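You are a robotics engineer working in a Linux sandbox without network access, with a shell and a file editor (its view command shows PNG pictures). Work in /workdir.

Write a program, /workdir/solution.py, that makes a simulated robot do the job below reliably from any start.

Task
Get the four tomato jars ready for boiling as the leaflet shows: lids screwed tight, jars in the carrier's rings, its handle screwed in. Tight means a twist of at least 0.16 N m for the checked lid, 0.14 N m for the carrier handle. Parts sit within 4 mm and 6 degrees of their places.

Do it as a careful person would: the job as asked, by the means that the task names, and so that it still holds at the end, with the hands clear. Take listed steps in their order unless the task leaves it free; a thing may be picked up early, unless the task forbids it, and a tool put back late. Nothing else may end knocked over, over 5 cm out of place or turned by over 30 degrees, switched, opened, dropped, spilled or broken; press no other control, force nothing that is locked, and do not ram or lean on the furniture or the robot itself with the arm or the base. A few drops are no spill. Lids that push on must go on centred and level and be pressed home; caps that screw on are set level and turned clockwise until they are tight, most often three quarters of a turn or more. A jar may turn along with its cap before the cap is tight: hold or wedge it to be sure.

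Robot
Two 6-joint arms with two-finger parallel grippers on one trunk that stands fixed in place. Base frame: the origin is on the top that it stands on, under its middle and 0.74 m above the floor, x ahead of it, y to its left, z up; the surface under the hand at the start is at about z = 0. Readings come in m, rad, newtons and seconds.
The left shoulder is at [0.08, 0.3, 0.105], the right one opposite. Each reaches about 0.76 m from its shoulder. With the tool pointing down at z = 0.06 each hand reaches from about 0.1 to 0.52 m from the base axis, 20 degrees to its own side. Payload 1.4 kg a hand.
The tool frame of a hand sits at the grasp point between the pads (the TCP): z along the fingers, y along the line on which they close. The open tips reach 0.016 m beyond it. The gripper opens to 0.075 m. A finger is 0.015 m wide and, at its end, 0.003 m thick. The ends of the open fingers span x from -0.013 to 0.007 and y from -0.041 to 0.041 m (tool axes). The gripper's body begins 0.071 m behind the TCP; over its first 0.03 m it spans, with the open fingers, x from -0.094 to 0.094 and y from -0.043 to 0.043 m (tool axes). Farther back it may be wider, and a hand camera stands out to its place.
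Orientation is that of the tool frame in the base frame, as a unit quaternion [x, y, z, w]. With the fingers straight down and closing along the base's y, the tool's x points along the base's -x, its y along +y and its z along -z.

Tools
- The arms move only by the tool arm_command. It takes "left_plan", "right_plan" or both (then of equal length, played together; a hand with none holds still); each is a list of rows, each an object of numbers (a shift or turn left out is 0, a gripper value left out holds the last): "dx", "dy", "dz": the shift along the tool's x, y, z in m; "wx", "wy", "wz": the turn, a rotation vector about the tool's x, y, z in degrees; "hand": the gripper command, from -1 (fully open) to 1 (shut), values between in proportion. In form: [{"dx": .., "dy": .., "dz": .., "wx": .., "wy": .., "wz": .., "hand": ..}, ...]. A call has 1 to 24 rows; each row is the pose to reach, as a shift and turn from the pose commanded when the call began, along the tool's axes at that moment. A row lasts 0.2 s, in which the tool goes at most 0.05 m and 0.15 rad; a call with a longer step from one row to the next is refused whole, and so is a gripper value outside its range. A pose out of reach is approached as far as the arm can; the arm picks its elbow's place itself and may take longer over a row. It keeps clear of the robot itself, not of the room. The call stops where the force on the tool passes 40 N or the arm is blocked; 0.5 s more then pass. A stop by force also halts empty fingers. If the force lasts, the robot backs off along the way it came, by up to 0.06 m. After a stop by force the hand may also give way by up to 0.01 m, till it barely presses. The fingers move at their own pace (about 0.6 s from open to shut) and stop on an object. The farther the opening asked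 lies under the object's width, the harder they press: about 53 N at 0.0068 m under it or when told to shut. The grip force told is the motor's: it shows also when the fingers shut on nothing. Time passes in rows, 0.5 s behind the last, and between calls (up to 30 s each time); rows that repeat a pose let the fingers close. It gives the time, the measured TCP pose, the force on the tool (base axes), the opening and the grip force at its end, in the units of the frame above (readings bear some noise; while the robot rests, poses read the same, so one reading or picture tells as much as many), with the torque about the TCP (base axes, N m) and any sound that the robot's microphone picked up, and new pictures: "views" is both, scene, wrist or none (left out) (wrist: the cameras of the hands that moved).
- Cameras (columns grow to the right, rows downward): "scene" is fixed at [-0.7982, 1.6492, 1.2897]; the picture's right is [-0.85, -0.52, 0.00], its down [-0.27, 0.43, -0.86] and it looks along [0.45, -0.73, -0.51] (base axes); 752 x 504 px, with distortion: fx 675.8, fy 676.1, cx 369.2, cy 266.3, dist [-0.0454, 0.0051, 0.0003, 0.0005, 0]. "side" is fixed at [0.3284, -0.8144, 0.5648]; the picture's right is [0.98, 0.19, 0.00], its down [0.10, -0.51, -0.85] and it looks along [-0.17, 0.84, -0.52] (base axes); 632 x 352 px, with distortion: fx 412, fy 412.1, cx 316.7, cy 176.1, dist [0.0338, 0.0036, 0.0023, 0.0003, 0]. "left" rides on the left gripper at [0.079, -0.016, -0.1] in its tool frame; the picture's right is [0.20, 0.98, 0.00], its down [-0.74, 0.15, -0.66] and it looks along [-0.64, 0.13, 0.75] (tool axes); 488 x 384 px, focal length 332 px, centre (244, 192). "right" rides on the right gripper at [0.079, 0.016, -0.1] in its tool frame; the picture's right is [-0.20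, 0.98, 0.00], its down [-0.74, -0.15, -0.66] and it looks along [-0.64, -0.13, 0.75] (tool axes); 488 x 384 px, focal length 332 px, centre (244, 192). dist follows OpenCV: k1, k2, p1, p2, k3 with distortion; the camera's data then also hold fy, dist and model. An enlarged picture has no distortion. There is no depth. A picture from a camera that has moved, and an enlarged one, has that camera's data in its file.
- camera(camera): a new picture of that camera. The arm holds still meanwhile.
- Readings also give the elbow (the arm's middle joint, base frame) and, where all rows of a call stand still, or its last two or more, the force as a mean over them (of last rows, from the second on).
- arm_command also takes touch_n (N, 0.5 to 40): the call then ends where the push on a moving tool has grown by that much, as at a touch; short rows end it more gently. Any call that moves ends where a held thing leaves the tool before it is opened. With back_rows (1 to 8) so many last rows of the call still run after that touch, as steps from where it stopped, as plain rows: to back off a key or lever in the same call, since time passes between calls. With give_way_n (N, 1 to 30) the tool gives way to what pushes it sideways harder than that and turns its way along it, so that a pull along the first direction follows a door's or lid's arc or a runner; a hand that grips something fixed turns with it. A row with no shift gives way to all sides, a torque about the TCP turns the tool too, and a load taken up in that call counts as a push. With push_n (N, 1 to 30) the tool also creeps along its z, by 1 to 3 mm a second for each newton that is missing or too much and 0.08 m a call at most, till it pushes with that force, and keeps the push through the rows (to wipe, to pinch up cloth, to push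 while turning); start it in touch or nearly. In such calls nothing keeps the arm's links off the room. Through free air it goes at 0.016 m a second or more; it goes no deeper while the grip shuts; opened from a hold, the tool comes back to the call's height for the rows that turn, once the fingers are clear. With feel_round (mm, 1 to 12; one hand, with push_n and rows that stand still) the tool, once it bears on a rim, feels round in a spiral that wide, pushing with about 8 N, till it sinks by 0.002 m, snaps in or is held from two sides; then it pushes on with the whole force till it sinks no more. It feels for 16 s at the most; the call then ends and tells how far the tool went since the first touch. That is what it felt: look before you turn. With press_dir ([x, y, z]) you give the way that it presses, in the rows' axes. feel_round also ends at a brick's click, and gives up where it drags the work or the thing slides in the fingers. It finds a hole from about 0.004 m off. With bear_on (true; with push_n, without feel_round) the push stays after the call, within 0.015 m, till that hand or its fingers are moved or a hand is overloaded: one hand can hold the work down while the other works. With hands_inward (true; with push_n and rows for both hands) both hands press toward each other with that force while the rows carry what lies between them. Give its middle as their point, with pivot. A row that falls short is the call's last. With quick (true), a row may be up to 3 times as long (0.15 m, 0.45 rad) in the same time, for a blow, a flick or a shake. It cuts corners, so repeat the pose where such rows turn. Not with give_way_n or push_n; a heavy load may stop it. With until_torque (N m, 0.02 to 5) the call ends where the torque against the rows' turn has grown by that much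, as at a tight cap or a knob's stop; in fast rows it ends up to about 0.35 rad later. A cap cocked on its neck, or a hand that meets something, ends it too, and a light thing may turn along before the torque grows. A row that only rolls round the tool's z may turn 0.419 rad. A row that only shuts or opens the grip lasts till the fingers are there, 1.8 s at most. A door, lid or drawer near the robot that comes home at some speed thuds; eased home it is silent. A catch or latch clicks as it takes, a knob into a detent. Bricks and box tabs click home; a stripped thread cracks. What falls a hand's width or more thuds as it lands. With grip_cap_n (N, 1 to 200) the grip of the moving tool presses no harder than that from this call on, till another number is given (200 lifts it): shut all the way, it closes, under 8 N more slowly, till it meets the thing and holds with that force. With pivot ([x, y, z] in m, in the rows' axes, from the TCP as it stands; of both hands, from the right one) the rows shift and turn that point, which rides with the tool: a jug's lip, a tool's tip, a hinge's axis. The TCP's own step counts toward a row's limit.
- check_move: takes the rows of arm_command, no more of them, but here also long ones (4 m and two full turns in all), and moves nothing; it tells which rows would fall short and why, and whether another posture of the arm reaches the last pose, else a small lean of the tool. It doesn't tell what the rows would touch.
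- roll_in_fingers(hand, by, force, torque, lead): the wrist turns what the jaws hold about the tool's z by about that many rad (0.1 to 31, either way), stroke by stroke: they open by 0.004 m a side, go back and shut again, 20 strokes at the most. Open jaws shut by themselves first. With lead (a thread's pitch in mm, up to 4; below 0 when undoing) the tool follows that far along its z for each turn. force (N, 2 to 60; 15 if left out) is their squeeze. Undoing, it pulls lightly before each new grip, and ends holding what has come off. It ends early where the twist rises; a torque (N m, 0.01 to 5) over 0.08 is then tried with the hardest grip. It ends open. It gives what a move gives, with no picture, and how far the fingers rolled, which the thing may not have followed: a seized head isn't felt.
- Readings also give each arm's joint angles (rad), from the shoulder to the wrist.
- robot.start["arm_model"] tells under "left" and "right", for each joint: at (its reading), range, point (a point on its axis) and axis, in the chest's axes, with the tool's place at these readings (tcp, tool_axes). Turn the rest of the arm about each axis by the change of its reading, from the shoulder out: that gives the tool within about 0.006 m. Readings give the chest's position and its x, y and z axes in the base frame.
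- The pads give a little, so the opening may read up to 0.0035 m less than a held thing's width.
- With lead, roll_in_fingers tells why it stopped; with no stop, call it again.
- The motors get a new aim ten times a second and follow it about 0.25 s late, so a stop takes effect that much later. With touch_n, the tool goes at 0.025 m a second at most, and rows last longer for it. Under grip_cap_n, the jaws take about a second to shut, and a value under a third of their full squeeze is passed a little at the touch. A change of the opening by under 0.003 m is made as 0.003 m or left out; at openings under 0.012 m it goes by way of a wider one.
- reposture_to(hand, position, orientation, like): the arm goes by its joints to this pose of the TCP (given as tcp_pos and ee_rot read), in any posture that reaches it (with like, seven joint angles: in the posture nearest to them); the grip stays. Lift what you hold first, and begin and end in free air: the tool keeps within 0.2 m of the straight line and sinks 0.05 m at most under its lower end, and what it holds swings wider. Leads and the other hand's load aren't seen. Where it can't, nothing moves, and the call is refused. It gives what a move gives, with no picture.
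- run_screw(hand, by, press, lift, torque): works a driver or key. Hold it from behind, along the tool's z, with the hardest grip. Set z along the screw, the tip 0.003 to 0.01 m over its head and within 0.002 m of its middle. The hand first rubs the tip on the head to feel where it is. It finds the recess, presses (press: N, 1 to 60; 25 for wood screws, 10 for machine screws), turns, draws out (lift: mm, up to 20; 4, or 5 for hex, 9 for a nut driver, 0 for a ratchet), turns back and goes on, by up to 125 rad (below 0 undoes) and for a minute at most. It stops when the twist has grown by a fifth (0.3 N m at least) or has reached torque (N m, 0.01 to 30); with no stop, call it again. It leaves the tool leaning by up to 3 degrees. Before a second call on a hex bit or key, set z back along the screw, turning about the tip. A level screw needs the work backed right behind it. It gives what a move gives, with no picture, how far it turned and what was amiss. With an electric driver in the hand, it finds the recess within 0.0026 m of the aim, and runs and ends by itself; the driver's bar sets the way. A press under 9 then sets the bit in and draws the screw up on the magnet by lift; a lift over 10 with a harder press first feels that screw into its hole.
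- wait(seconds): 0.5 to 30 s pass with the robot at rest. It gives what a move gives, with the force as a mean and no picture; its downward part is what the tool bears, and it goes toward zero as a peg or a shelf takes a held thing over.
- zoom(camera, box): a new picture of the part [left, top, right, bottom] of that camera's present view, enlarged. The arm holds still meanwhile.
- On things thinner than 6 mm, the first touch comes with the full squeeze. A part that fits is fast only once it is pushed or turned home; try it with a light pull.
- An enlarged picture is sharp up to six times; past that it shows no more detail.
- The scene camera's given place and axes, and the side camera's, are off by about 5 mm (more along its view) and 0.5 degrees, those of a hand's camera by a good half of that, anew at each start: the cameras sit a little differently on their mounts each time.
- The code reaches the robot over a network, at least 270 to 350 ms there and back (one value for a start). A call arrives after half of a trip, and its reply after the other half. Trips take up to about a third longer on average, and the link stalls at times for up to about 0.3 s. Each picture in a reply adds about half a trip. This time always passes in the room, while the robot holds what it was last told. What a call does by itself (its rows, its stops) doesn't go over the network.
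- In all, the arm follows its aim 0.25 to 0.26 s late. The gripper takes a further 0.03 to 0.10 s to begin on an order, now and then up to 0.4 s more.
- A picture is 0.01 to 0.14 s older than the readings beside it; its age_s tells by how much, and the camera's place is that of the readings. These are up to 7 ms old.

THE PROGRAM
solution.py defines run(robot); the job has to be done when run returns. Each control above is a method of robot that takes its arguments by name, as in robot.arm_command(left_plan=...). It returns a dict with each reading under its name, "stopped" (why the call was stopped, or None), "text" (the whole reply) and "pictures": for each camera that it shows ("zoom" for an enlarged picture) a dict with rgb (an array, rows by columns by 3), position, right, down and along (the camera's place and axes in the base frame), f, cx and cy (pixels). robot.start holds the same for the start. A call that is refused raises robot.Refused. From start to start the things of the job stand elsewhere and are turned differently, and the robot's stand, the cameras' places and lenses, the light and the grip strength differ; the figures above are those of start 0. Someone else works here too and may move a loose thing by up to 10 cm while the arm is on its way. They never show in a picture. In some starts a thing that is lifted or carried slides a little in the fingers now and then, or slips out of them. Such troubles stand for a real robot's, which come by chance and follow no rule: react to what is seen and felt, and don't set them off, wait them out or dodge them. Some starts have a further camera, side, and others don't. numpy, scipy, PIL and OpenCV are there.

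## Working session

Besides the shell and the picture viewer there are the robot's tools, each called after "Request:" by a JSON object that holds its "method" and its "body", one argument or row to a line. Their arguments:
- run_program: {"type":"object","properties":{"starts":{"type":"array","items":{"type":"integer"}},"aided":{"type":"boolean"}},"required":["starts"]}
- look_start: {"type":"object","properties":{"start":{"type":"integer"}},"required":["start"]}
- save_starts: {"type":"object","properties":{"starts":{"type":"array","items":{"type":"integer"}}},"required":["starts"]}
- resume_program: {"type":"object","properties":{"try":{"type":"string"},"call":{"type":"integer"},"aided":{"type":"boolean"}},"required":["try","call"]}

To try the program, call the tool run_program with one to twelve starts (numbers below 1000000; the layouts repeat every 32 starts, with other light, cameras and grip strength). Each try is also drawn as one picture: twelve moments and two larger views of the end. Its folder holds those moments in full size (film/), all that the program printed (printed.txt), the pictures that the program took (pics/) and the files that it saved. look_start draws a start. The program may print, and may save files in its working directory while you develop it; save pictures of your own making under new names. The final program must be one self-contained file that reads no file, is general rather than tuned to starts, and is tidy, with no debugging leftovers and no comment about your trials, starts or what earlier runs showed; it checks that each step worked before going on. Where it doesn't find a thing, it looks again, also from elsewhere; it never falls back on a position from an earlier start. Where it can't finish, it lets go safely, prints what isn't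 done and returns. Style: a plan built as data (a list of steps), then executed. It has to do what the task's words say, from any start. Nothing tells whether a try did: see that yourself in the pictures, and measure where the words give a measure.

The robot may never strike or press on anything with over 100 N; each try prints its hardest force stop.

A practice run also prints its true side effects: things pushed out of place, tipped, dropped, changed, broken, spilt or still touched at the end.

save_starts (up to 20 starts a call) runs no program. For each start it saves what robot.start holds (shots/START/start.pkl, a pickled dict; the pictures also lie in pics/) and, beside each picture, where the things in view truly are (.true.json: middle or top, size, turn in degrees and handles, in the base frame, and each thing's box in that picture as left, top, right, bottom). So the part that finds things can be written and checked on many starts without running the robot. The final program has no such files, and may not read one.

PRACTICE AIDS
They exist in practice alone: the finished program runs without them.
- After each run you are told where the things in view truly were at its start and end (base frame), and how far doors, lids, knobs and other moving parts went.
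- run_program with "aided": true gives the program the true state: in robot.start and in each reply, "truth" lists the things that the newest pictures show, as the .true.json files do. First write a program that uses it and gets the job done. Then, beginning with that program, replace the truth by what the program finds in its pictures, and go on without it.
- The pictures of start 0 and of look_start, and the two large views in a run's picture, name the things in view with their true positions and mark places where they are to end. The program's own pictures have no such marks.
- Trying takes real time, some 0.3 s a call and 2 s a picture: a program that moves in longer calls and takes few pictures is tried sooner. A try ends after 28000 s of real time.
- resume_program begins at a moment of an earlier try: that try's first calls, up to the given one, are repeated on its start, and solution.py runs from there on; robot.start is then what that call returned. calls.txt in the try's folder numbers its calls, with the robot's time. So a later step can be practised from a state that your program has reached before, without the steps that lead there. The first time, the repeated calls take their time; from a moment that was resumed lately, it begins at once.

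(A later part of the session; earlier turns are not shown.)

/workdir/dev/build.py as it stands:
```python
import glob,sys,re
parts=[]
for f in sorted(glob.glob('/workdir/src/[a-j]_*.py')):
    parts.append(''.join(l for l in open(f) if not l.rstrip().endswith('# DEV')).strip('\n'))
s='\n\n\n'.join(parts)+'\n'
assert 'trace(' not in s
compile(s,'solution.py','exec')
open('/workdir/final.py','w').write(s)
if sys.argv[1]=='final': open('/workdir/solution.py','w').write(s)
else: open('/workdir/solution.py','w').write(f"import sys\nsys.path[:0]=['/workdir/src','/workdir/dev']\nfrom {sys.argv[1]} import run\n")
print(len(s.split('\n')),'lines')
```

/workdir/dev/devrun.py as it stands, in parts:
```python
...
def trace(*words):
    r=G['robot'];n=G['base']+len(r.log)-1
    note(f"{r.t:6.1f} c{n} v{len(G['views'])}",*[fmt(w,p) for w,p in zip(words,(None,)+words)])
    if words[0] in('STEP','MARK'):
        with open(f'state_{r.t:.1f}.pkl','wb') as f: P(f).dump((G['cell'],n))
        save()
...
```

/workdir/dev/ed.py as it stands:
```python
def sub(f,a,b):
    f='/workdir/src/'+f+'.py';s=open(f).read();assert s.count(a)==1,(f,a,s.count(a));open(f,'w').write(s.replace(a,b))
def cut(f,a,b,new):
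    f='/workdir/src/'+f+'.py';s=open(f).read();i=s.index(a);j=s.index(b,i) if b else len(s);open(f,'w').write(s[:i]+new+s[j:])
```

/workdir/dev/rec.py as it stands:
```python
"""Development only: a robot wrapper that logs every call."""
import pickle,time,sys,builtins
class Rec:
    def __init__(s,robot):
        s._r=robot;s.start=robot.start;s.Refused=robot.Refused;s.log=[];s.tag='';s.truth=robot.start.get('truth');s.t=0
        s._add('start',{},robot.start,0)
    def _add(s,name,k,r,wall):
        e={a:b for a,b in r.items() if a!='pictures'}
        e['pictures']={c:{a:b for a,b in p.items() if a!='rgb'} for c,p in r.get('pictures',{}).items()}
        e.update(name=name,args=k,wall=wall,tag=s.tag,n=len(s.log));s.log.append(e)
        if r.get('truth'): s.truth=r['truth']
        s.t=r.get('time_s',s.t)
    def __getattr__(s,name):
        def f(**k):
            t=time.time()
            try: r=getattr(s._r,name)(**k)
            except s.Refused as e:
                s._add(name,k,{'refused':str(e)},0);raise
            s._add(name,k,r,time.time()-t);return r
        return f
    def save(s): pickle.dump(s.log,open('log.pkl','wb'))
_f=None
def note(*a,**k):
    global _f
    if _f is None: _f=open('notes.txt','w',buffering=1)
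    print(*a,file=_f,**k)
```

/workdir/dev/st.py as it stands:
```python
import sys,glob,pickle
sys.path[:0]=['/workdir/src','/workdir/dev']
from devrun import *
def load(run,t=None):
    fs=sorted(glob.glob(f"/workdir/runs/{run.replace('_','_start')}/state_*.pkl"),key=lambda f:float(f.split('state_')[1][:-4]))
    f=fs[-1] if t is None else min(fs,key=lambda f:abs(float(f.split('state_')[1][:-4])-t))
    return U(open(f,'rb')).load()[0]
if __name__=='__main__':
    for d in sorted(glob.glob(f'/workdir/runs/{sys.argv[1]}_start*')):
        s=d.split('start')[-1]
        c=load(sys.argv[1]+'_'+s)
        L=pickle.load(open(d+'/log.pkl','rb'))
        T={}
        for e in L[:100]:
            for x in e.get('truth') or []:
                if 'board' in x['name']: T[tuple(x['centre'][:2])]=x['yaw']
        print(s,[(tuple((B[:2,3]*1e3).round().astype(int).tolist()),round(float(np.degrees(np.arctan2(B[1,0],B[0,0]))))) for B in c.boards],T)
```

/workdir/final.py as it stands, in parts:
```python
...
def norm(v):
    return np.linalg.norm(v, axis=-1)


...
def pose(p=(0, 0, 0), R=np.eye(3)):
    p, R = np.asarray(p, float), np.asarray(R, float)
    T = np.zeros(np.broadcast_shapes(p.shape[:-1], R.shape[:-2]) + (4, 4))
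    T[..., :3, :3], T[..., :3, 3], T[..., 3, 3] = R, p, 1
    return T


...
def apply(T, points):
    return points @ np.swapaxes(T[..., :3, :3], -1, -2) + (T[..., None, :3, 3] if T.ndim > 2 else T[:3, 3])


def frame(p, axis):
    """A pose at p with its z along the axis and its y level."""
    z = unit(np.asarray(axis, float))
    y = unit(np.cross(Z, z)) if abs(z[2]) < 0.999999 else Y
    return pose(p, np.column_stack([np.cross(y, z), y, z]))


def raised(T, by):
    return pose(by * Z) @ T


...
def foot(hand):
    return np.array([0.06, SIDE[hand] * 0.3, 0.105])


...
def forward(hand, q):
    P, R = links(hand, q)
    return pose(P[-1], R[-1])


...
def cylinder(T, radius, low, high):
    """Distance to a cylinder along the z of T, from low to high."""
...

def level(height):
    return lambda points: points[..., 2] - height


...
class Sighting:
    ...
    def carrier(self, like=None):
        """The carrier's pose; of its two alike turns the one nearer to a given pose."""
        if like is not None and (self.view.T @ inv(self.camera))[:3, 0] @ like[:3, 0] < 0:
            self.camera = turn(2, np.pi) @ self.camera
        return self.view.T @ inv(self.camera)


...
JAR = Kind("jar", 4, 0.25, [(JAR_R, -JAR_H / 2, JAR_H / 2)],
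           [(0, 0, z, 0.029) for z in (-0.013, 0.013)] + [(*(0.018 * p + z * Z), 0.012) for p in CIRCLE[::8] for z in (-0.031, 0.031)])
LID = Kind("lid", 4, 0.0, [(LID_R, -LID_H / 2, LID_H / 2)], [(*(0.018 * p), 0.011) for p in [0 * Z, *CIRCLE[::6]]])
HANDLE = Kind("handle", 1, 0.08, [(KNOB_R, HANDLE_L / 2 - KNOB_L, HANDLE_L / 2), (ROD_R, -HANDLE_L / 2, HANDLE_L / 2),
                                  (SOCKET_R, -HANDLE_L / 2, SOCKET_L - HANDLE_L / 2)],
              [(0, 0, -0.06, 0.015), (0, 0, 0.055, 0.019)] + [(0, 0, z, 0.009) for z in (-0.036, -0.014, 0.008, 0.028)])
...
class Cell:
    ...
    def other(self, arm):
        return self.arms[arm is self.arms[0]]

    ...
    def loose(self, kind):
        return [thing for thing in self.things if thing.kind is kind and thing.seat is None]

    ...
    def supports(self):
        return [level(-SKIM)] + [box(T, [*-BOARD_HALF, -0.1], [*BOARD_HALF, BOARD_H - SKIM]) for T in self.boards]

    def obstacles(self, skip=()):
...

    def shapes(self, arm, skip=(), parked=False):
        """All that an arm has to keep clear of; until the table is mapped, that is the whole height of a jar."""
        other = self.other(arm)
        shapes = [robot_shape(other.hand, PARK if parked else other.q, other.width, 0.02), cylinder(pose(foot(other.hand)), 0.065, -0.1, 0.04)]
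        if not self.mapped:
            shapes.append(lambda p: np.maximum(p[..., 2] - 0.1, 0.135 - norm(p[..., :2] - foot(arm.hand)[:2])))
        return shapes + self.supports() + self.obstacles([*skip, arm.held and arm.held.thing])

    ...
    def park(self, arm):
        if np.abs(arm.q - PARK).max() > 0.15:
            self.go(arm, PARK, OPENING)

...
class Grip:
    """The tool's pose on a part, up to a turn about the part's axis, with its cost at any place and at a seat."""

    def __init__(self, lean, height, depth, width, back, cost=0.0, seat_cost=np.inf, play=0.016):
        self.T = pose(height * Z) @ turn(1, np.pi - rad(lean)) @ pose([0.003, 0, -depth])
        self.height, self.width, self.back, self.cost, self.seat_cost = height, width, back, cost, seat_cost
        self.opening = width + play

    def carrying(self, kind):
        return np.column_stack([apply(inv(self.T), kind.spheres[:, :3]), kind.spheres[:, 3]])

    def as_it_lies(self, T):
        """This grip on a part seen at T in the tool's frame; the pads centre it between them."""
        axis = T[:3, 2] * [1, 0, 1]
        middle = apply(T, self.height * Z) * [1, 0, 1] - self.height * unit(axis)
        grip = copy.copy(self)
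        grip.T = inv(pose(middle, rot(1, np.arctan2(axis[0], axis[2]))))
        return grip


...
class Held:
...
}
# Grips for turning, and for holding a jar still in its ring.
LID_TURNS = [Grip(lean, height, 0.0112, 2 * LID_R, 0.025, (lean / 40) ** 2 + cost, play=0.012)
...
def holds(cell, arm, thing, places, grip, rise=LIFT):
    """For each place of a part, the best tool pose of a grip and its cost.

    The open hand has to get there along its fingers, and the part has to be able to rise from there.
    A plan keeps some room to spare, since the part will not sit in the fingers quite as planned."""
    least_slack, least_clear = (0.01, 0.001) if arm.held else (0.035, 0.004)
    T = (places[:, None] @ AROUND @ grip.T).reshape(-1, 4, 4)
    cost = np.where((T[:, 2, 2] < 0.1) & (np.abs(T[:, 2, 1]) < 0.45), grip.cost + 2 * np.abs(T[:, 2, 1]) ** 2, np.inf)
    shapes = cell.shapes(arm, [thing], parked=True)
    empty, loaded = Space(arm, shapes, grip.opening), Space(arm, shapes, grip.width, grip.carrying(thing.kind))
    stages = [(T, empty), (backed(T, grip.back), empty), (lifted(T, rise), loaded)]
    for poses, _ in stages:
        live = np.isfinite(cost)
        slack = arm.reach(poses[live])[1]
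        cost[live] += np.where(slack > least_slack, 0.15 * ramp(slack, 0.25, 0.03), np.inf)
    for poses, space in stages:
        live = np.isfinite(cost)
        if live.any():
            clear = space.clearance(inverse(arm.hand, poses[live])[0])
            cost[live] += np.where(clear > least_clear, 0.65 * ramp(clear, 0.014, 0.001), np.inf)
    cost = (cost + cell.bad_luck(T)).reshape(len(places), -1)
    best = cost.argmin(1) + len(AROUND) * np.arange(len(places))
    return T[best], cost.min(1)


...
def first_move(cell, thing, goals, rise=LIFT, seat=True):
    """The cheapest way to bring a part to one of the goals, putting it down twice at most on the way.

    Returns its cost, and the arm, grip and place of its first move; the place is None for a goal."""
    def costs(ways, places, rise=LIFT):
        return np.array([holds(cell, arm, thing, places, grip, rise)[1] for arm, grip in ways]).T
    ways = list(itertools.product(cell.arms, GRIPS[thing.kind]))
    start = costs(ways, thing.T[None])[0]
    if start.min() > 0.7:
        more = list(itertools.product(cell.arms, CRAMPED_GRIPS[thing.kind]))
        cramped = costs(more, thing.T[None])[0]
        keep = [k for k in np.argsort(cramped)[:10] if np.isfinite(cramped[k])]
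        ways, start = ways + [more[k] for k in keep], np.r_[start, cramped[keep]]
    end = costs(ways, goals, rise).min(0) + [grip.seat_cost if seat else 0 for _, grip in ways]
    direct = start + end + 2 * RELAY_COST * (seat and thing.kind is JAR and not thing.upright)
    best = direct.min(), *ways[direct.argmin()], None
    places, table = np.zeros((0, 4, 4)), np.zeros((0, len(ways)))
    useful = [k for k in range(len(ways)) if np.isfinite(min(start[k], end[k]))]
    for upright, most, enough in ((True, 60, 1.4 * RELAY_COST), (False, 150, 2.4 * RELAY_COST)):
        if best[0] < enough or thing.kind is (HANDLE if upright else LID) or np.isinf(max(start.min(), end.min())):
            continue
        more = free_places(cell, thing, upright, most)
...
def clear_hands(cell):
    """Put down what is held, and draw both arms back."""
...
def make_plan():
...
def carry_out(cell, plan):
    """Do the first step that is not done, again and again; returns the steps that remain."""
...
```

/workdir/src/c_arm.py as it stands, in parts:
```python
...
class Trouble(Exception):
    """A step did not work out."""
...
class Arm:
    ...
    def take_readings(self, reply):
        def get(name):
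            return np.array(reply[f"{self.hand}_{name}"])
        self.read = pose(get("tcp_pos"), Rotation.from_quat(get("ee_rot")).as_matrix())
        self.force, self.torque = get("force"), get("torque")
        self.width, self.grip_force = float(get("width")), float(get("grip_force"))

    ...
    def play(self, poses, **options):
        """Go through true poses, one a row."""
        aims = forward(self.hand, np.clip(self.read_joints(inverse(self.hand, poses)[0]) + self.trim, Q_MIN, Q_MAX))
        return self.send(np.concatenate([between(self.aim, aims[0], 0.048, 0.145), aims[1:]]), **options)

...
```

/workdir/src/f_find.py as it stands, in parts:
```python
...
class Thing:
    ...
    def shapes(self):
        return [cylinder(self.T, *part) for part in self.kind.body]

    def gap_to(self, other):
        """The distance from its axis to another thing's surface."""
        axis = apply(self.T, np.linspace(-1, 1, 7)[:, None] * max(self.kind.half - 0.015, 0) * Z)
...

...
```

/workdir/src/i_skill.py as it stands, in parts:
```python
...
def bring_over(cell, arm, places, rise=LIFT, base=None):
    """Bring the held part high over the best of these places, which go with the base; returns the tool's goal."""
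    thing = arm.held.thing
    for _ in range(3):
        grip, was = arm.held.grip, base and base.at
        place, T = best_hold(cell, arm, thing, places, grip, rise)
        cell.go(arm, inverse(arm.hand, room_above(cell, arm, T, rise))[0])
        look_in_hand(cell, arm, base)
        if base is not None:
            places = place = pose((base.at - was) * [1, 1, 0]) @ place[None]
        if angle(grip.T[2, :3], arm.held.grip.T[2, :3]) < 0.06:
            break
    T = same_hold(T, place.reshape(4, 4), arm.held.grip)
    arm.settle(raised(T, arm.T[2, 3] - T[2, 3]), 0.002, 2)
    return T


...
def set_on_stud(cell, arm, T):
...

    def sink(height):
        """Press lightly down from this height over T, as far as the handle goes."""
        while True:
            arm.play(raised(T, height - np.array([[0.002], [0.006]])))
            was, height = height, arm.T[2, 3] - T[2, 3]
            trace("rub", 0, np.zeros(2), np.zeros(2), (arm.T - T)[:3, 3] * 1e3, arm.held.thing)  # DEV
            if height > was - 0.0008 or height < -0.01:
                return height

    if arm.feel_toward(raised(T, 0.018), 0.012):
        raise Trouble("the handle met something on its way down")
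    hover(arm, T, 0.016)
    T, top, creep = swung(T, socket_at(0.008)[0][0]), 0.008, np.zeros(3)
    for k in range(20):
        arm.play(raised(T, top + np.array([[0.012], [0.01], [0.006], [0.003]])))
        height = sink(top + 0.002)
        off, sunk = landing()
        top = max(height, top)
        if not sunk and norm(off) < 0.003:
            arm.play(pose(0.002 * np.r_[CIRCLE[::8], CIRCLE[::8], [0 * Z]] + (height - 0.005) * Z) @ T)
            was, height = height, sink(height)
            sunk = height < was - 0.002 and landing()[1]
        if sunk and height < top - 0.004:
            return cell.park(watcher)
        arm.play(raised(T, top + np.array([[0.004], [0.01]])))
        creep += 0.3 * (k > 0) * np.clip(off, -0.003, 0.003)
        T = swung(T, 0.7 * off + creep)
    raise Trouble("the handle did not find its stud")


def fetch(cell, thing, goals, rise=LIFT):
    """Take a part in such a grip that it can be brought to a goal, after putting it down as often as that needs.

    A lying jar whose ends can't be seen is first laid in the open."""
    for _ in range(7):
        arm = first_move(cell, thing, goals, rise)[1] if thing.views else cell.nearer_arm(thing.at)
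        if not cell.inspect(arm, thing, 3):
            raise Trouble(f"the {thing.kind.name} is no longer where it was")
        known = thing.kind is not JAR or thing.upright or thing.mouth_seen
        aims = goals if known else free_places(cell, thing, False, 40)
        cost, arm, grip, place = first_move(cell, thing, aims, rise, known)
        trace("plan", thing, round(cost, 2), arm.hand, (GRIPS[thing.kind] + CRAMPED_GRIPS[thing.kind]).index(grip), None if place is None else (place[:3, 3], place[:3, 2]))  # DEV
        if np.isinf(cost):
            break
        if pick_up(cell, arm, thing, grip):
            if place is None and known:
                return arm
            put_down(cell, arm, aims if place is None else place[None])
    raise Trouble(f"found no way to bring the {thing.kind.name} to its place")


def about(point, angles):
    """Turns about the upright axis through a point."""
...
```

View /workdir/runs/034_start13/film.png

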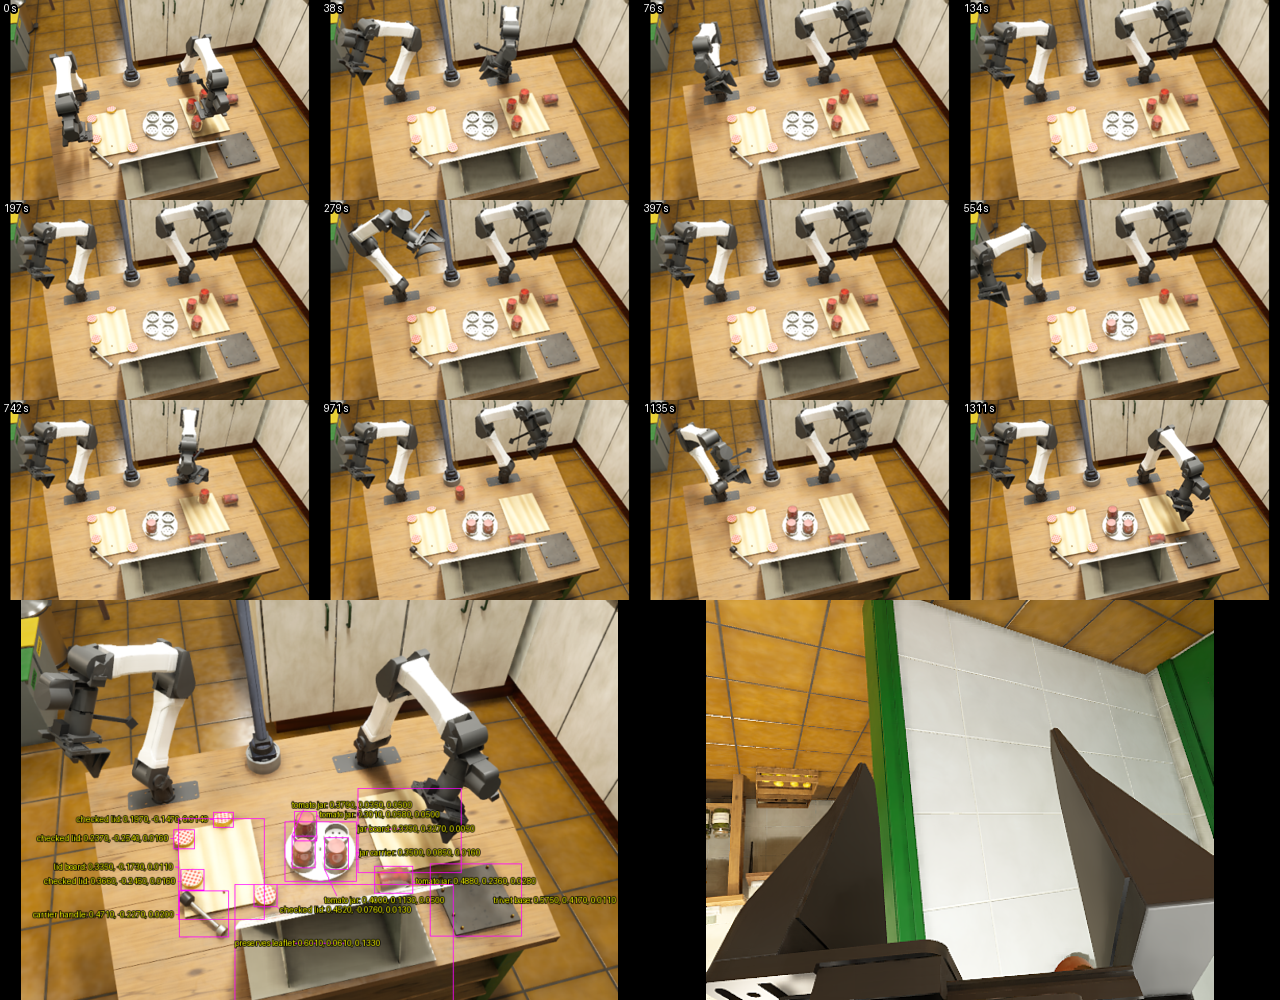

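```bash
cd /workdir/dev && python3 - <<'E'
from ed import *
sub('i_skill','''    thing = arm.held.thing
    for _ in range(3):
        grip, was''','''    thing = arm.held.thing
    cell.park(cell.other(arm))
    for _ in range(3):
        grip, was''')
sub('h_plan','''    """The tool's pose on a part, up to a turn about the part's axis, with its cost at any place and at a seat."""

    def __init__(self, lean, height, depth, width, back, cost=0.0, seat_cost=np.inf, play=0.016):''','''    """The tool's pose on a part, up to a turn about the part's axis, with its cost at any place and at a seat.

    It begins so far back, with the fingers open by so much play, and may come nearer than usual to other things."""

    def __init__(self, lean, height, depth, width, back, cost=0.0, seat_cost=np.inf, play=0.016, nearer=0.0):''')
sub('h_plan','''        self.opening = width + play
''','''        self.opening, self.nearer = width + play, nearer
''')
sub('h_plan','''# Grips for turning, and''','''# Fingertip grips for a part that lies against something.
WEDGED_GRIPS = {
    JAR: [Grip(lean, 0.022, 0.004, 2 * JAR_R, 0.05, 2.0, play=0.007, nearer=0.006) for lean in range(-40, 50, 10)]
    + [Grip(sign * lean, height, 0.012, 2 * JAR_R, 0.04, 2.0 + 20 * abs(height), play=0.007, nearer=0.006)
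       for sign in (1, -1) for lean in (45, 60, 75, 90, 105, 120, 135) for height in (-0.028, -0.014, 0, 0.017)],
    LID: [Grip(lean, 0.008 * abs(np.sin(rad(lean))), 0.015, 2 * LID_R, 0.03, 2.0, play=0.006, nearer=0.006) for lean in range(-50, 55, 10)],
    HANDLE: [Grip(sign * lean, height, 0.012, 2 * ROD_R, 0.035, 2.0, play=0.008, nearer=0.006)
             for sign in (1, -1) for lean in (50, 70, 90, 110, 130) for height in (-0.035, -0.01, 0.01, 0.028)],
}
# Grips for turning, and''')
sub('h_plan','''(np.abs(T[:, 2, 1]) < 0.45), grip.cost''','''(np.abs(T[:, 2, 1]) < 0.45 + 30 * grip.nearer),
                    grip.cost''')
sub('h_plan','''    shapes = cell.shapes(arm, [thing], parked=True)
''','''    shapes = cell.shapes(arm, [thing], True, grip.nearer)
''')
sub('h_plan','''    if start.min() > 0.7:
        more = list(itertools.product(cell.arms, CRAMPED_GRIPS[thing.kind]))
        cramped = costs(more, thing.T[None])[0]
        keep = [k for k in np.argsort(cramped)[:10] if np.isfinite(cramped[k])]
        ways, start = ways + [more[k] for k in keep], np.r_[start, cramped[keep]]
''','''    for grips, enough in ((CRAMPED_GRIPS, 0.7), (WEDGED_GRIPS, 4.0)):
        if start.min() > enough:
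            more = list(itertools.product(cell.arms, grips[thing.kind]))
            further = costs(more, thing.T[None])[0]
            keep = [k for k in np.argsort(further)[:10] if np.isfinite(further[k])]
            ways, start = ways + [more[k] for k in keep], np.r_[start, further[keep]]
''')
sub('g_cell','''    def shapes(self, arm, skip=(), parked=False):''','''    def shapes(self, arm, skip=(), parked=False, nearer=0.0):''')
sub('g_cell','''        return shapes + self.supports() + self.obstacles([*skip, arm.held and arm.held.thing])''','''        return shapes + self.supports() + [shrunk(shape, nearer) for shape in self.obstacles([*skip, arm.held and arm.held.thing])]''')
sub('b_space','''def level(height):''','''def shrunk(shape, by):
    return lambda points: shape(points) + by


def level(height):''')
sub('i_skill','(GRIPS[thing.kind] + CRAMPED_GRIPS[thing.kind])','(GRIPS[thing.kind] + CRAMPED_GRIPS[thing.kind] + WEDGED_GRIPS[thing.kind])')
E
cat > n1.py <<'E'
# rolled jars: which can be gripped?
from st import *
import sys
rng=np.random.default_rng(int(sys.argv[1]))
def fallen(c,jar):
    while True:
        u=rng.uniform();p=jar.at*u+c.carrier[:3,3]*(1-u)+rng.normal(0,0.04,3);h=rng.uniform(0,2*np.pi)
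        def place(p,h):
            on=any(box(B,[*-BOARD_HALF,-1],[*BOARD_HALF,1])(p)<0 for B in c.boards)
            return frame([p[0],p[1],JAR_R+on*BOARD_H],rot(2,h)[:,0])
        S=c.obstacles([jar])+[cylinder(pose(foot(k)),0.04,-0.2,0) for k in SIDE]+[box(B,[*-BOARD_HALF,-1],[*BOARD_HALF,BOARD_H-0.001]) for B in c.boards]+[cylinder(c.carrier,PLATE_R,-0.1,PLATE_H)]
        S[2]=shrunk(S[2],0.0027)
        pts=np.array([JAR_R*q+z*Z for q in CIRCLE[::2] for z in np.linspace(-.041,.041,7)])
        def gap(T): return np.minimum.reduce([s(apply(T,pts)) for s in S])
        T=place(p,h)
        if gap(T).min()<0: continue
        z=T[2,3];go=rng.uniform(0.03,0.35);touched=0
        for k in range(int(go/0.002)):
            q=p+0.002*rot(2,h)[:,1];U=place(q,h)
            if U[2,3]<z and gap(U).min()<0: U[2,3]=z
            g=gap(U)
            if g.min()<0 or U[2,3]>z:
                e=pts[g.argmin()][2];touched=1
                if abs(e)<0.03: break
                U=about(apply(T,e*Z),-np.sign(e)*0.03)@T
                if gap(U).min()<-0.0007: break
                q=U[:3,3];h=np.arctan2(U[1,2],U[0,2])
            p,T,z=q,U,U[2,3]
        if abs(place(p,h)[2,3]-T[2,3])<1e-4: return T,touched
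if __name__=='__main__':
  out=[]
  for s in sys.argv[2:]:
    for i in range(8):
        c=load('037_'+s,rng.uniform(190,420))
        if not c.loose(JAR): continue
        jar=c.loose(JAR)[0];jar.T,t=fallen(c,jar)
        r=[]
        for G_ in (GRIPS,CRAMPED_GRIPS,WEDGED_GRIPS):
            r.append(min(holds(c,a,jar,jar.T[None],g)[1][0] for a in c.arms for g in G_[JAR]))
            if r[-1]<4: break
        out.append(len(r)+int(np.isinf(r[-1])))
        if len(r)>2: print(s,jar.at*1e3,jar.T[:3,2],t,np.array(r),'leaf',c.leaflet[:2,3]*1e3,'car',c.carrier[:2,3]*1e3,[ (j.at[:2]*1e3).round() for j in c.things if j is not jar and j.gap_to(jar)<0.05],flush=True)
  print(np.bincount(out))
E
(python3 n1.py 1 33 34 35 39 40 45 > /tmp/n1a & python3 n1.py 2 48 51 52 56 61 63 > /tmp/n1b; wait; cat /tmp/n1a /tmp/n1b)
```

```text
33 [406.1 396.6  38. ] [ 1.  -0.2  0. ] 1 [inf inf 2.7] leaf [504. 111.] car [325.2 135.7] [array([394., 458.])]
33 [708.  500.9  28. ] [ 0.3 -0.9  0. ] 0 [inf inf inf] leaf [504. 111.] car [323.1 135.6] []
34 [373.3 201.   28. ] [-0.3 -0.9  0. ] 1 [inf inf 2.8] leaf [495.  51.] car [336.8  27. ] [array([433., 202.])]
34 [363.2 232.6  28. ] [ 0.6 -0.8  0. ] 1 [inf inf 2.3] leaf [495.  51.] car [336.2  26.7] [array([433., 202.])]
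34 [378.5 189.   28. ] [ 0.3 -1.   0. ] 1 [inf inf 3.2] leaf [495.  51.] car [336.8  27. ] [array([433., 202.])]
35 [376.1 344.6  38. ] [0.5 0.9 0. ] 1 [inf inf 3.4] leaf [492. 105.] car [334.6 126.9] [array([324., 369.])]
39 [293.1 205.8  38. ] [0.8 0.6 0. ] 1 [inf inf 2.3] leaf [ 450. -120.] car [ 321.6 -144.8] [array([217., 196.])]
39 [99.   2.4 28. ] [0.3 1.  0. ] 1 [inf inf 2.8] leaf [ 450. -120.] car [ 322.8 -145.4] []
39 [289.6 111.   38. ] [-0.1  1.   0. ] 1 [inf inf 2.6] leaf [ 450. -120.] car [ 321.8 -144.5] [array([235.,  75.])]
39 [270.9 177.2  38. ] [0.5 0.9 0. ] 1 [inf inf  3.] leaf [ 450. -120.] car [ 321.8 -144.5] [array([217., 196.])]
40 [281.4 342.3  38. ] [-0.7  0.7  0. ] 1 [inf inf 2.2] leaf [501. 129.] car [328.1 133.5] [array([351., 289.]), array([205., 355.])]
40 [231.8 297.1  38. ] [0.6 0.8 0. ] 1 [inf inf 2.7] leaf [501. 129.] car [328.3 133.6] [array([205., 355.])]
45 [373.2 285.9  38. ] [0.7 0.7 0. ] 1 [inf inf 2.3] leaf [504.  60.] car [350.5  86.3] [array([300., 267.])]
45 [364.6 274.7  38. ] [0.4 0.9 0. ] 1 [inf inf 2.6] leaf [504.  60.] car [350.5  86.3] [array([300., 267.])]
[ 0 31  3 13  1]
48 [296.2 343.   38. ] [-0.8  0.6  0. ] 1 [inf inf 3.4] leaf [501. 129.] car [383.9 135.7] [array([266., 296.])]
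51 [294.7 196.4  38. ] [0.9 0.4 0. ] 1 [inf inf 2.3] leaf [489. -69.] car [253.1 -91.8] [array([218., 206.])]
52 [332.  264.7  38. ] [ 1.  -0.3  0. ] 1 [inf inf 2.5] leaf [495. -90.] car [237.6 -98.8] [array([338., 340.])]
56 [475.4 236.6  28. ] [ 0. -1.  0.] 1 [inf inf 2.7] leaf [498. 111.] car [237.5 144.7] []
56 [329.4 413.7  38. ] [ 1.  -0.1  0. ] 1 [inf inf 3.1] leaf [498. 111.] car [237.5 144.7] [array([354., 467.])]
56 [245.7 400.5  38. ] [0.7 0.7 0. ] 1 [inf inf 2.8] leaf [498. 111.] car [237.5 144.7] [array([229., 463.])]
56 [476.1 246.1  28. ] [ 0. -1.  0.] 1 [inf inf 2.7] leaf [498. 111.] car [237.5 144.7] []
63 [ 67.2 207.3  28. ] [-0.2  1.   0. ] 0 [inf inf 3.3] leaf [501.  27.] car [375.5  21.2] []
[ 0 29 11  8]
```

```bash
cd /workdir/dev && python3 - <<'E'
from ed import *
sub('i_skill','''    def sink(height):
        """Press lightly down from this height over T, as far as the handle goes."""
        while True:
            arm.play(raised(T, height - np.array([[0.002], [0.006]])))''','''    def sink(height, lead):
        """Press down from this height over T, aiming so far ahead, as far as the handle goes."""
        while True:
            arm.play(raised(T, height - np.array([[0.002], [lead]])))''')
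sub('i_skill','height = sink(top + 0.002)','height = sink(top + 0.002, 0.0075)')
sub('i_skill','''            was, height = height, sink(height)
''','''            was, height = height, sink(height, 0.013 - 2 * norm(off))
''')
E
cat > x12.py <<'E'
"""test harness: drops parts itself, to exercise the recovery"""
from devrun import *
import c_arm
rng=np.random.default_rng(int(os.getcwd().split('start')[-1])+int(os.getcwd().split('/')[-1][:3]))
DROPS={JAR:2,LID:2,HANDLE:1}
_follow=Arm.follow
def follow(s,way,step=0.04,grip=None):
    if s.held and DROPS[s.held.thing.kind] and norm((forward(s.hand,way[0])-forward(s.hand,way[-1]))[:3,3])>0.08 and rng.uniform()<(0.6 if s.held.thing.kind is not HANDLE else 1):
        kind=s.held.thing.kind;DROPS[kind]-=1;real=s.robot
        class R:
            Refused=real.Refused
            def arm_command(_,**k):
                rows=k[s.hand+'_plan'];n=rng.integers(len(rows));rows[n]['hand']=-1.0;k[s.hand+'_plan']=rows[:n+2]
                s.robot=real;r=real.arm_command(**k);s.take_readings(r);s.aim=s.read;s.held=None;s.trim=np.zeros(6)
                trace('DROP',s);raise Trouble(f'TEST drop of {kind.name}')
        s.robot=R()
    return _follow(s,way,step,grip)
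Arm.follow=follow
@runner
def run(cell):
    j_main.TRIES=5
    plan=[s for s in make_plan() if s.act in(map_table,seat_jar,set_lid,set_handle)]
    for s in plan:
        if s.act is set_lid: s.tries=1
    remaining=carry_out(cell,plan);trace('MARK');clear_hands(cell)
    print("Not done from: "+remaining[0].name if remaining else "All done.")
E
python3 build.py x12
```

```text
2308 lines
```

Request:
{"method": "run_program", "body": {
  "starts": [1,5,8,11,15,17,18,22],
  "aided": true
}}

```text
start 1: the program ran to its end; ended at 1655 s after 833 calls; force stops 0; side effects: none; picture: runs/038_start1/film.png
truly, at the start (base frame, m): jar carrier middle [0.325, 0.136, 0.016], turned -95.0 degrees; tomato jar middle [0.208, 0.419, 0.051], turned 24.0 degrees; tomato jar middle [0.236, 0.3, 0.051], turned -13.0 degrees; tomato jar middle [0.394, 0.458, 0.051], turned -143.0 degrees; tomato jar middle [0.427, 0.33, 0.051], turned 72.0 degrees; checked lid middle [0.318, -0.02, 0.014], turned -75.0 degrees; checked lid middle [0.214, -0.226, 0.016], turned -34.0 degrees; checked lid middle [0.428, -0.034, 0.015], turned 87.0 degrees; checked lid middle [0.321, -0.227, 0.016], turned -110.0 degrees; carrier handle middle [0.312, -0.099, 0.024], turned 128.0 degrees; jar board middle [0.336, 0.362, 0.005], turned -88.0 degrees; lid board middle [0.319, -0.129, 0.011], turned -90.0 degrees; preserves leaflet middle [0.598, 0.113, 0.133], turned -89.0 degrees; trivet base middle [0.575, 0.467, 0.011], turned -90.0 degrees
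truly, at the end (base frame, m): jar carrier middle [0.325, 0.136, 0.016], turned -95.0 degrees; tomato jar middle [0.283, 0.099, 0.05], turned -164.0 degrees; tomato jar middle [0.363, 0.091, 0.05], turned -109.0 degrees; tomato jar middle [0.289, 0.178, 0.05], turned 75.0 degrees; tomato jar middle [0.37, 0.173, 0.05], turned 43.0 degrees; checked lid middle [0.363, 0.091, 0.091], turned -148.0 degrees; checked lid middle [0.289, 0.178, 0.091], turned 11.0 degrees; checked lid middle [0.37, 0.173, 0.091], turned -71.0 degrees; checked lid middle [0.283, 0.099, 0.091], turned 169.0 degrees; carrier handle middle [0.325, 0.136, 0.084], turned -43.0 degrees; jar board middle [0.336, 0.362, 0.005], turned -88.0 degrees; lid board middle [0.318, -0.129, 0.011], turned -90.0 degrees
Trying to stand jar 1 in its ring: TEST drop of jar.
Trying to stand jar 1 in its ring: TEST drop of jar.
Trying to set lid 1 on its jar: TEST drop of lid.
Trying to set lid 2 on its jar: TEST drop of lid.
Trying to set the handle on its stud: TEST drop of handle.
All done.
t 1655 cpu 83

start 5: the program ran to its end; ended at 2281 s after 1144 calls; force stops 0; side effects: none; picture: runs/038_start5/film.png
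truly, at the start (base frame, m): jar carrier middle [0.35, 0.117, 0.016], turned -69.0 degrees; tomato jar middle [0.215, 0.48, 0.051], turned 96.0 degrees; tomato jar middle [0.236, 0.305, 0.051], turned -85.0 degrees; tomato jar middle [0.343, 0.442, 0.051], turned 93.0 degrees; tomato jar middle [0.345, 0.362, 0.051], turned 75.0 degrees; checked lid middle [0.244, -0.075, 0.016], turned -92.0 degrees; checked lid middle [0.272, -0.216, 0.016], turned -100.0 degrees; checked lid middle [0.362, -0.089, 0.016], turned 59.0 degrees; checked lid middle [0.433, -0.228, 0.014], turned -59.0 degrees; carrier handle middle [0.449, -0.125, 0.02], turned -40.0 degrees; jar board middle [0.337, 0.39, 0.005], turned -86.0 degrees; lid board middle [0.327, -0.128, 0.011], turned -92.0 degrees; preserves leaflet middle [0.595, 0.127, 0.133], turned -90.0 degrees; trivet base middle [0.575, 0.467, 0.011], turned -90.0 degrees; press pan middle [0.2, 0.127, -0.194], turned -90.0 degrees; stave board middle [0.215, 0.417, -0.252], turned -90.0 degrees
truly, at the end (base frame, m): 
Trying to stand jar 2 in its ring: TEST drop of jar.
Trying to stand jar 2 in its ring: the jar slipped out of the fingers.
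Trying to stand jar 2 in its ring: TEST drop of jar.
Trying to set lid 1 on its jar: TEST drop of lid.
Trying to set lid 1 on its jar: TEST drop of lid.
Trying to set lid 1 on its jar: the fingers met something on their way to the lid.
Trying to set lid 1 on its jar: the fingers met something on their way to the lid.
Not done from: set lid 1 on its jar
t 2281 cpu 189

start 8: the program ran to its end; ended at 2547 s after 1286 calls; force stops 0; side effects: none; picture: runs/038_start8/film.png
truly, at the start (base frame, m): jar carrier middle [0.328, 0.134, 0.016], turned -86.0 degrees; tomato jar middle [0.252, 0.469, 0.051], turned -118.0 degrees; tomato jar middle [0.206, 0.357, 0.051], turned 138.0 degrees; tomato jar middle [0.384, 0.386, 0.051], turned 58.0 degrees; tomato jar middle [0.351, 0.288, 0.051], turned -145.0 degrees; checked lid middle [0.363, -0.22, 0.015], turned -111.0 degrees; checked lid middle [0.151, -0.105, 0.006], turned -136.0 degrees; checked lid middle [0.426, -0.023, 0.016], turned 87.0 degrees; checked lid middle [0.46, -0.186, 0.016], turned 101.0 degrees; carrier handle middle [0.334, -0.01, 0.024], turned 79.0 degrees; jar board middle [0.3, 0.363, 0.005], turned -97.0 degrees; lid board middle [0.346, -0.116, 0.011], turned -86.0 degrees; preserves leaflet middle [0.595, 0.127, 0.133], turned -90.0 degrees; trivet base middle [0.575, 0.467, 0.011], turned -90.0 degrees
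truly, at the end (base frame, m): jar carrier middle [0.328, 0.134, 0.016], turned -86.0 degrees; tomato jar middle [0.285, 0.17, 0.05], turned -92.0 degrees; tomato jar middle [0.365, 0.175, 0.05], turned -148.0 degrees; tomato jar middle [0.29, 0.09, 0.05], turned -1.0 degrees; tomato jar middle [0.373, 0.097, 0.05], turned -176.0 degrees; checked lid middle [0.29, 0.09, 0.091], turned -6.0 degrees; checked lid middle [0.365, 0.175, 0.091], turned -84.0 degrees; checked lid middle [0.373, 0.097, 0.091], turned 102.0 degrees; checked lid middle [0.472, -0.083, 0.016], turned 168.0 degrees; carrier handle middle [0.328, -0.009, 0.024], turned 161.0 degrees; jar board middle [0.3, 0.363, 0.005], turned -97.0 degrees; lid board middle [0.346, -0.116, 0.011], turned -86.0 degrees
Trying to stand jar 2 in its ring: TEST drop of jar.
Trying to stand jar 4 in its ring: TEST drop of jar.
Trying to set lid 3 on its jar: TEST drop of lid.
Trying to set lid 4 on its jar: did not find a loose lid.
Trying to set lid 4 on its jar: did not find a loose lid.
Trying to set lid 4 on its jar: did not find a loose lid.
Trying to set lid 4 on its jar: did not find a loose lid.
Not done from: set lid 4 on its jar
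t 2547 cpu 124

start 11: the program ran to its end; ended at 2423 s after 1181 calls; force stops 0; side effects: none; picture: runs/038_start11/film.png
truly, at the start (base frame, m): jar carrier middle [0.358, 0.097, 0.016], turned -179.0 degrees; tomato jar middle [0.241, 0.424, 0.051], turned -103.0 degrees; tomato jar middle [0.293, 0.268, 0.051], turned 95.0 degrees; tomato jar middle [0.346, 0.383, 0.051], turned 116.0 degrees; tomato jar middle [0.375, 0.285, 0.051], turned 135.0 degrees; checked lid middle [0.206, -0.128, 0.014], turned -69.0 degrees; checked lid middle [0.219, -0.241, 0.015], turned 7.0 degrees; checked lid middle [0.359, -0.121, 0.016], turned -116.0 degrees; checked lid middle [0.441, -0.233, 0.016], turned 125.0 degrees; carrier handle middle [0.276, -0.088, 0.02], turned 100.0 degrees; jar board middle [0.325, 0.339, 0.005], turned -81.0 degrees; lid board middle [0.344, -0.163, 0.011], turned -91.0 degrees; trivet base middle [0.575, 0.417, 0.011], turned -90.0 degrees; preserves leaflet middle [0.598, 0.021, 0.133], turned -90.0 degrees; oak stave middle [0.34, 0.464, -0.212], turned -90.0 degrees; oak stave middle [0.275, 0.464, -0.212], turned -90.0 degrees
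truly, at the end (base frame, m): jar carrier middle [0.36, 0.097, 0.016], turned -178.0 degrees; tomato jar middle [0.321, 0.055, 0.05], turned 69.0 degrees; tomato jar middle [0.318, 0.136, 0.05], turned -155.0 degrees; tomato jar middle [0.397, 0.139, 0.05], turned -76.0 degrees; tomato jar middle [0.402, 0.058, 0.05], turned -129.0 degrees; checked lid middle [0.397, 0.139, 0.091], turned -112.0 degrees; checked lid middle [0.318, 0.136, 0.091], turned 172.0 degrees; checked lid middle [0.402, 0.058, 0.091], turned -93.0 degrees; checked lid middle [0.321, 0.055, 0.091], turned -158.0 degrees; carrier handle middle [0.36, 0.097, 0.084], turned 67.0 degrees; jar board middle [0.325, 0.339, 0.005], turned -81.0 degrees; lid board middle [0.344, -0.163, 0.011], turned -91.0 degrees
Trying to stand jar 1 in its ring: the jar slipped out of the fingers.
Trying to stand jar 1 in its ring: TEST drop of jar.
Trying to stand jar 1 in its ring: TEST drop of jar.
Trying to set lid 2 on its jar: the lid is no longer where it was.
Trying to set lid 3 on its jar: TEST drop of lid.
Trying to set lid 4 on its jar: TEST drop of lid.
Trying to set the handle on its stud: the handle slipped out of the fingers.
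Trying to set the handle on its stud: TEST drop of handle.
All done.
t 2423 cpu 258

start 15: the program ran to its end; ended at 1790 s after 844 calls; force stops 0; side effects: none; picture: runs/038_start15/film.png
truly, at the start (base frame, m): jar carrier middle [0.285, 0.069, 0.016], turned 99.0 degrees; tomato jar middle [0.221, 0.398, 0.051], turned 19.0 degrees; tomato jar middle [0.275, 0.229, 0.051], turned 128.0 degrees; tomato jar middle [0.219, 0.307, 0.051], turned -3.0 degrees; tomato jar middle [0.419, 0.262, 0.051], turned 124.0 degrees; checked lid middle [0.306, -0.192, 0.016], turned -81.0 degrees; checked lid middle [0.231, -0.184, 0.016], turned 176.0 degrees; checked lid middle [0.42, -0.101, 0.016], turned 12.0 degrees; checked lid middle [0.444, -0.243, 0.016], turned 9.0 degrees; carrier handle middle [0.368, -0.229, 0.019], turned -146.0 degrees; jar board middle [0.3, 0.327, 0.005], turned -83.0 degrees; lid board middle [0.346, -0.162, 0.011], turned -93.0 degrees; trivet base middle [0.575, 0.417, 0.011], turned -90.0 degrees; preserves leaflet middle [0.595, 0.077, 0.133], turned -90.0 degrees
truly, at the end (base frame, m): jar carrier middle [0.286, 0.067, 0.016], turned 98.0 degrees; tomato jar middle [0.32, 0.113, 0.05], turned 64.0 degrees; tomato jar middle [0.241, 0.1, 0.05], turned 138.0 degrees; tomato jar middle [0.25, 0.021, 0.05], turned -138.0 degrees; tomato jar middle [0.332, 0.031, 0.05], turned 87.0 degrees; checked lid middle [0.32, 0.113, 0.091], turned -29.0 degrees; checked lid middle [0.25, 0.021, 0.091], turned -135.0 degrees; checked lid middle [0.332, 0.031, 0.091], turned -101.0 degrees; checked lid middle [0.241, 0.1, 0.091], turned -88.0 degrees; carrier handle middle [0.286, 0.067, 0.084], turned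 -49.0 degrees; jar board middle [0.3, 0.327, 0.005], turned -83.0 degrees; lid board middle [0.346, -0.162, 0.011], turned -93.0 degrees
Trying to stand jar 1 in its ring: TEST drop of jar.
Trying to stand jar 1 in its ring: TEST drop of jar.
Trying to set lid 2 on its jar: TEST drop of lid.
Trying to set the handle on its stud: TEST drop of handle.
All done.
t 1790 cpu 219

start 17: the program ran to its end; ended at 2000 s after 974 calls; force stops 0; side effects: none; picture: runs/038_start17/film.png
truly, at the start (base frame, m): jar carrier middle [0.293, -0.087, 0.016], turned 171.0 degrees; tomato jar middle [0.232, 0.234, 0.051], turned 7.0 degrees; tomato jar middle [0.225, 0.1, 0.051], turned 136.0 degrees; tomato jar middle [0.376, 0.214, 0.051], turned 56.0 degrees; tomato jar middle [0.336, 0.088, 0.051], turned 16.0 degrees; checked lid middle [0.245, -0.269, 0.016], turned 92.0 degrees; checked lid middle [0.214, -0.374, 0.016], turned -109.0 degrees; checked lid middle [0.418, -0.289, 0.016], turned 96.0 degrees; checked lid middle [0.448, -0.431, 0.016], turned -91.0 degrees; carrier handle middle [0.383, -0.402, 0.024], turned 11.0 degrees; lid board middle [0.335, -0.342, 0.011], turned -98.0 degrees; jar board middle [0.339, 0.187, 0.005], turned -93.0 degrees; trivet base middle [0.575, 0.267, 0.011], turned -90.0 degrees; preserves leaflet middle [0.601, -0.072, 0.133], turned -90.0 degrees; iron hoop middle [0.275, -0.308, -0.246], turned -90.0 degrees; hoop board middle [0.215, -0.363, -0.26], turned -90.0 degrees
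truly, at the end (base frame, m): jar carrier middle [0.295, -0.088, 0.016], turned 170.0 degrees; tomato jar middle [0.263, -0.041, 0.05], turned 44.0 degrees; tomato jar middle [0.248, -0.121, 0.05], turned 69.0 degrees; tomato jar middle [0.34, -0.056, 0.05], turned 88.0 degrees; tomato jar middle [0.327, -0.135, 0.05], turned -66.0 degrees; checked lid middle [0.327, -0.135, 0.091], turned 41.0 degrees; checked lid middle [0.34, -0.056, 0.091], turned -19.0 degrees; checked lid middle [0.248, -0.121, 0.091], turned 104.0 degrees; checked lid middle [0.263, -0.041, 0.091], turned -77.0 degrees; carrier handle middle [0.295, -0.088, 0.084], turned -167.0 degrees; lid board middle [0.335, -0.342, 0.011], turned -98.0 degrees; jar board middle [0.339, 0.187, 0.005], turned -93.0 degrees
Trying to stand jar 3 in its ring: TEST drop of jar.
Trying to stand jar 3 in its ring: TEST drop of jar.
Trying to set lid 4 on its jar: TEST drop of lid.
Trying to set lid 4 on its jar: TEST drop of lid.
Trying to set the handle on its stud: TEST drop of handle.
All done.
t 2000 cpu 240

start 18: the program ran to its end; ended at 3059 s after 1509 calls; force stops 0; side effects: none; picture: runs/038_start18/film.png
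truly, at the start (base frame, m): jar carrier middle [0.282, 0.135, 0.016], turned -168.0 degrees; tomato jar middle [0.224, 0.417, 0.051], turned -19.0 degrees; tomato jar middle [0.249, 0.314, 0.051], turned 152.0 degrees; tomato jar middle [0.42, 0.446, 0.051], turned 8.0 degrees; tomato jar middle [0.425, 0.322, 0.051], turned -114.0 degrees; checked lid middle [0.247, -0.092, 0.016], turned -90.0 degrees; checked lid middle [0.189, -0.183, 0.013], turned -25.0 degrees; checked lid middle [0.337, -0.092, 0.016], turned -50.0 degrees; checked lid middle [0.472, -0.145, 0.013], turned -96.0 degrees; carrier handle middle [0.439, -0.227, 0.019], turned -6.0 degrees; jar board middle [0.323, 0.4, 0.005], turned -78.0 degrees; lid board middle [0.332, -0.142, 0.011], turned -90.0 degrees; preserves leaflet middle [0.595, 0.127, 0.133], turned -90.0 degrees; trivet base middle [0.575, 0.467, 0.011], turned -90.0 degrees
truly, at the end (base frame, m): jar carrier middle [0.282, 0.135, 0.016], turned -168.0 degrees; tomato jar middle [0.251, 0.088, 0.05], turned 152.0 degrees; tomato jar middle [0.329, 0.106, 0.05], turned 2.0 degrees; tomato jar middle [0.313, 0.184, 0.05], turned -15.0 degrees; tomato jar middle [0.235, 0.166, 0.05], turned -94.0 degrees; checked lid middle [0.234, 0.008, 0.006], turned -99.0 degrees; checked lid middle [0.329, 0.106, 0.091], turned -55.0 degrees; checked lid middle [0.317, 0.029, 0.011], turned 158.0 degrees; checked lid middle [0.251, 0.088, 0.091], turned -74.0 degrees; carrier handle middle [0.439, -0.224, 0.019], turned 66.0 degrees; jar board middle [0.323, 0.4, 0.005], turned -78.0 degrees; lid board middle [0.332, -0.142, 0.011], turned -90.0 degrees
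Trying to stand jar 2 in its ring: TEST drop of jar.
Trying to stand jar 3 in its ring: TEST drop of jar.
Trying to set lid 1 on its jar: TEST drop of lid.
Trying to set lid 1 on its jar: TEST drop of lid.
Trying to set lid 3 on its jar: did not find a loose lid.
Trying to set lid 3 on its jar: did not find a loose lid.
Trying to set lid 3 on its jar: did not find a loose lid.
Trying to set lid 3 on its jar: did not find a loose lid.
Not done from: set lid 3 on its jar
t 3058 cpu 244

start 22: the program ran to its end; ended at 2438 s after 1243 calls; force stops 0; side effects: none; picture: runs/038_start22/film.png
truly, at the start (base frame, m): jar carrier middle [0.262, 0.027, 0.016], turned 15.0 degrees; tomato jar middle [0.297, 0.333, 0.051], turned 129.0 degrees; tomato jar middle [0.208, 0.373, 0.051], turned -175.0 degrees; tomato jar middle [0.422, 0.324, 0.051], turned 0.0 degrees; tomato jar middle [0.382, 0.208, 0.051], turned -36.0 degrees; checked lid middle [0.404, -0.326, 0.016], turned 176.0 degrees; checked lid middle [0.221, -0.253, 0.016], turned -116.0 degrees; checked lid middle [0.195, -0.168, 0.016], turned -2.0 degrees; checked lid middle [0.415, -0.169, 0.016], turned -13.0 degrees; carrier handle middle [0.382, -0.259, 0.024], turned 1.0 degrees; jar board middle [0.335, 0.277, 0.005], turned -90.0 degrees; lid board middle [0.311, -0.243, 0.011], turned -90.0 degrees; trivet base middle [0.575, 0.367, 0.011], turned -90.0 degrees; preserves leaflet middle [0.59, 0.01, 0.133], turned -91.0 degrees
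truly, at the end (base frame, m): jar carrier middle [0.262, 0.027, 0.016], turned 15.0 degrees; tomato jar middle [0.232, -0.022, 0.05], turned -111.0 degrees; tomato jar middle [0.211, 0.055, 0.05], turned 65.0 degrees; tomato jar middle [0.289, 0.078, 0.05], turned -105.0 degrees; tomato jar middle [0.311, -0.004, 0.05], turned -110.0 degrees; checked lid middle [0.289, 0.078, 0.091], turned -174.0 degrees; checked lid middle [0.217, -0.267, 0.016], turned -11.0 degrees; checked lid middle [0.311, -0.004, 0.091], turned 79.0 degrees; checked lid middle [0.232, -0.022, 0.091], turned 85.0 degrees; carrier handle middle [0.382, -0.253, 0.024], turned 85.0 degrees; jar board middle [0.335, 0.277, 0.005], turned -90.0 degrees; lid board middle [0.311, -0.243, 0.011], turned -90.0 degrees
Trying to stand jar 1 in its ring: TEST drop of jar.
Trying to stand jar 1 in its ring: TEST drop of jar.
Trying to set lid 3 on its jar: TEST drop of lid.
Trying to set lid 4 on its jar: did not find a loose lid.
Trying to set lid 4 on its jar: the lid is no longer where it was.
Trying to set lid 4 on its jar: did not find a loose lid.
Trying to set lid 4 on its jar: did not find a loose lid.
Not done from: set lid 4 on its jar
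t 2438 cpu 124
```

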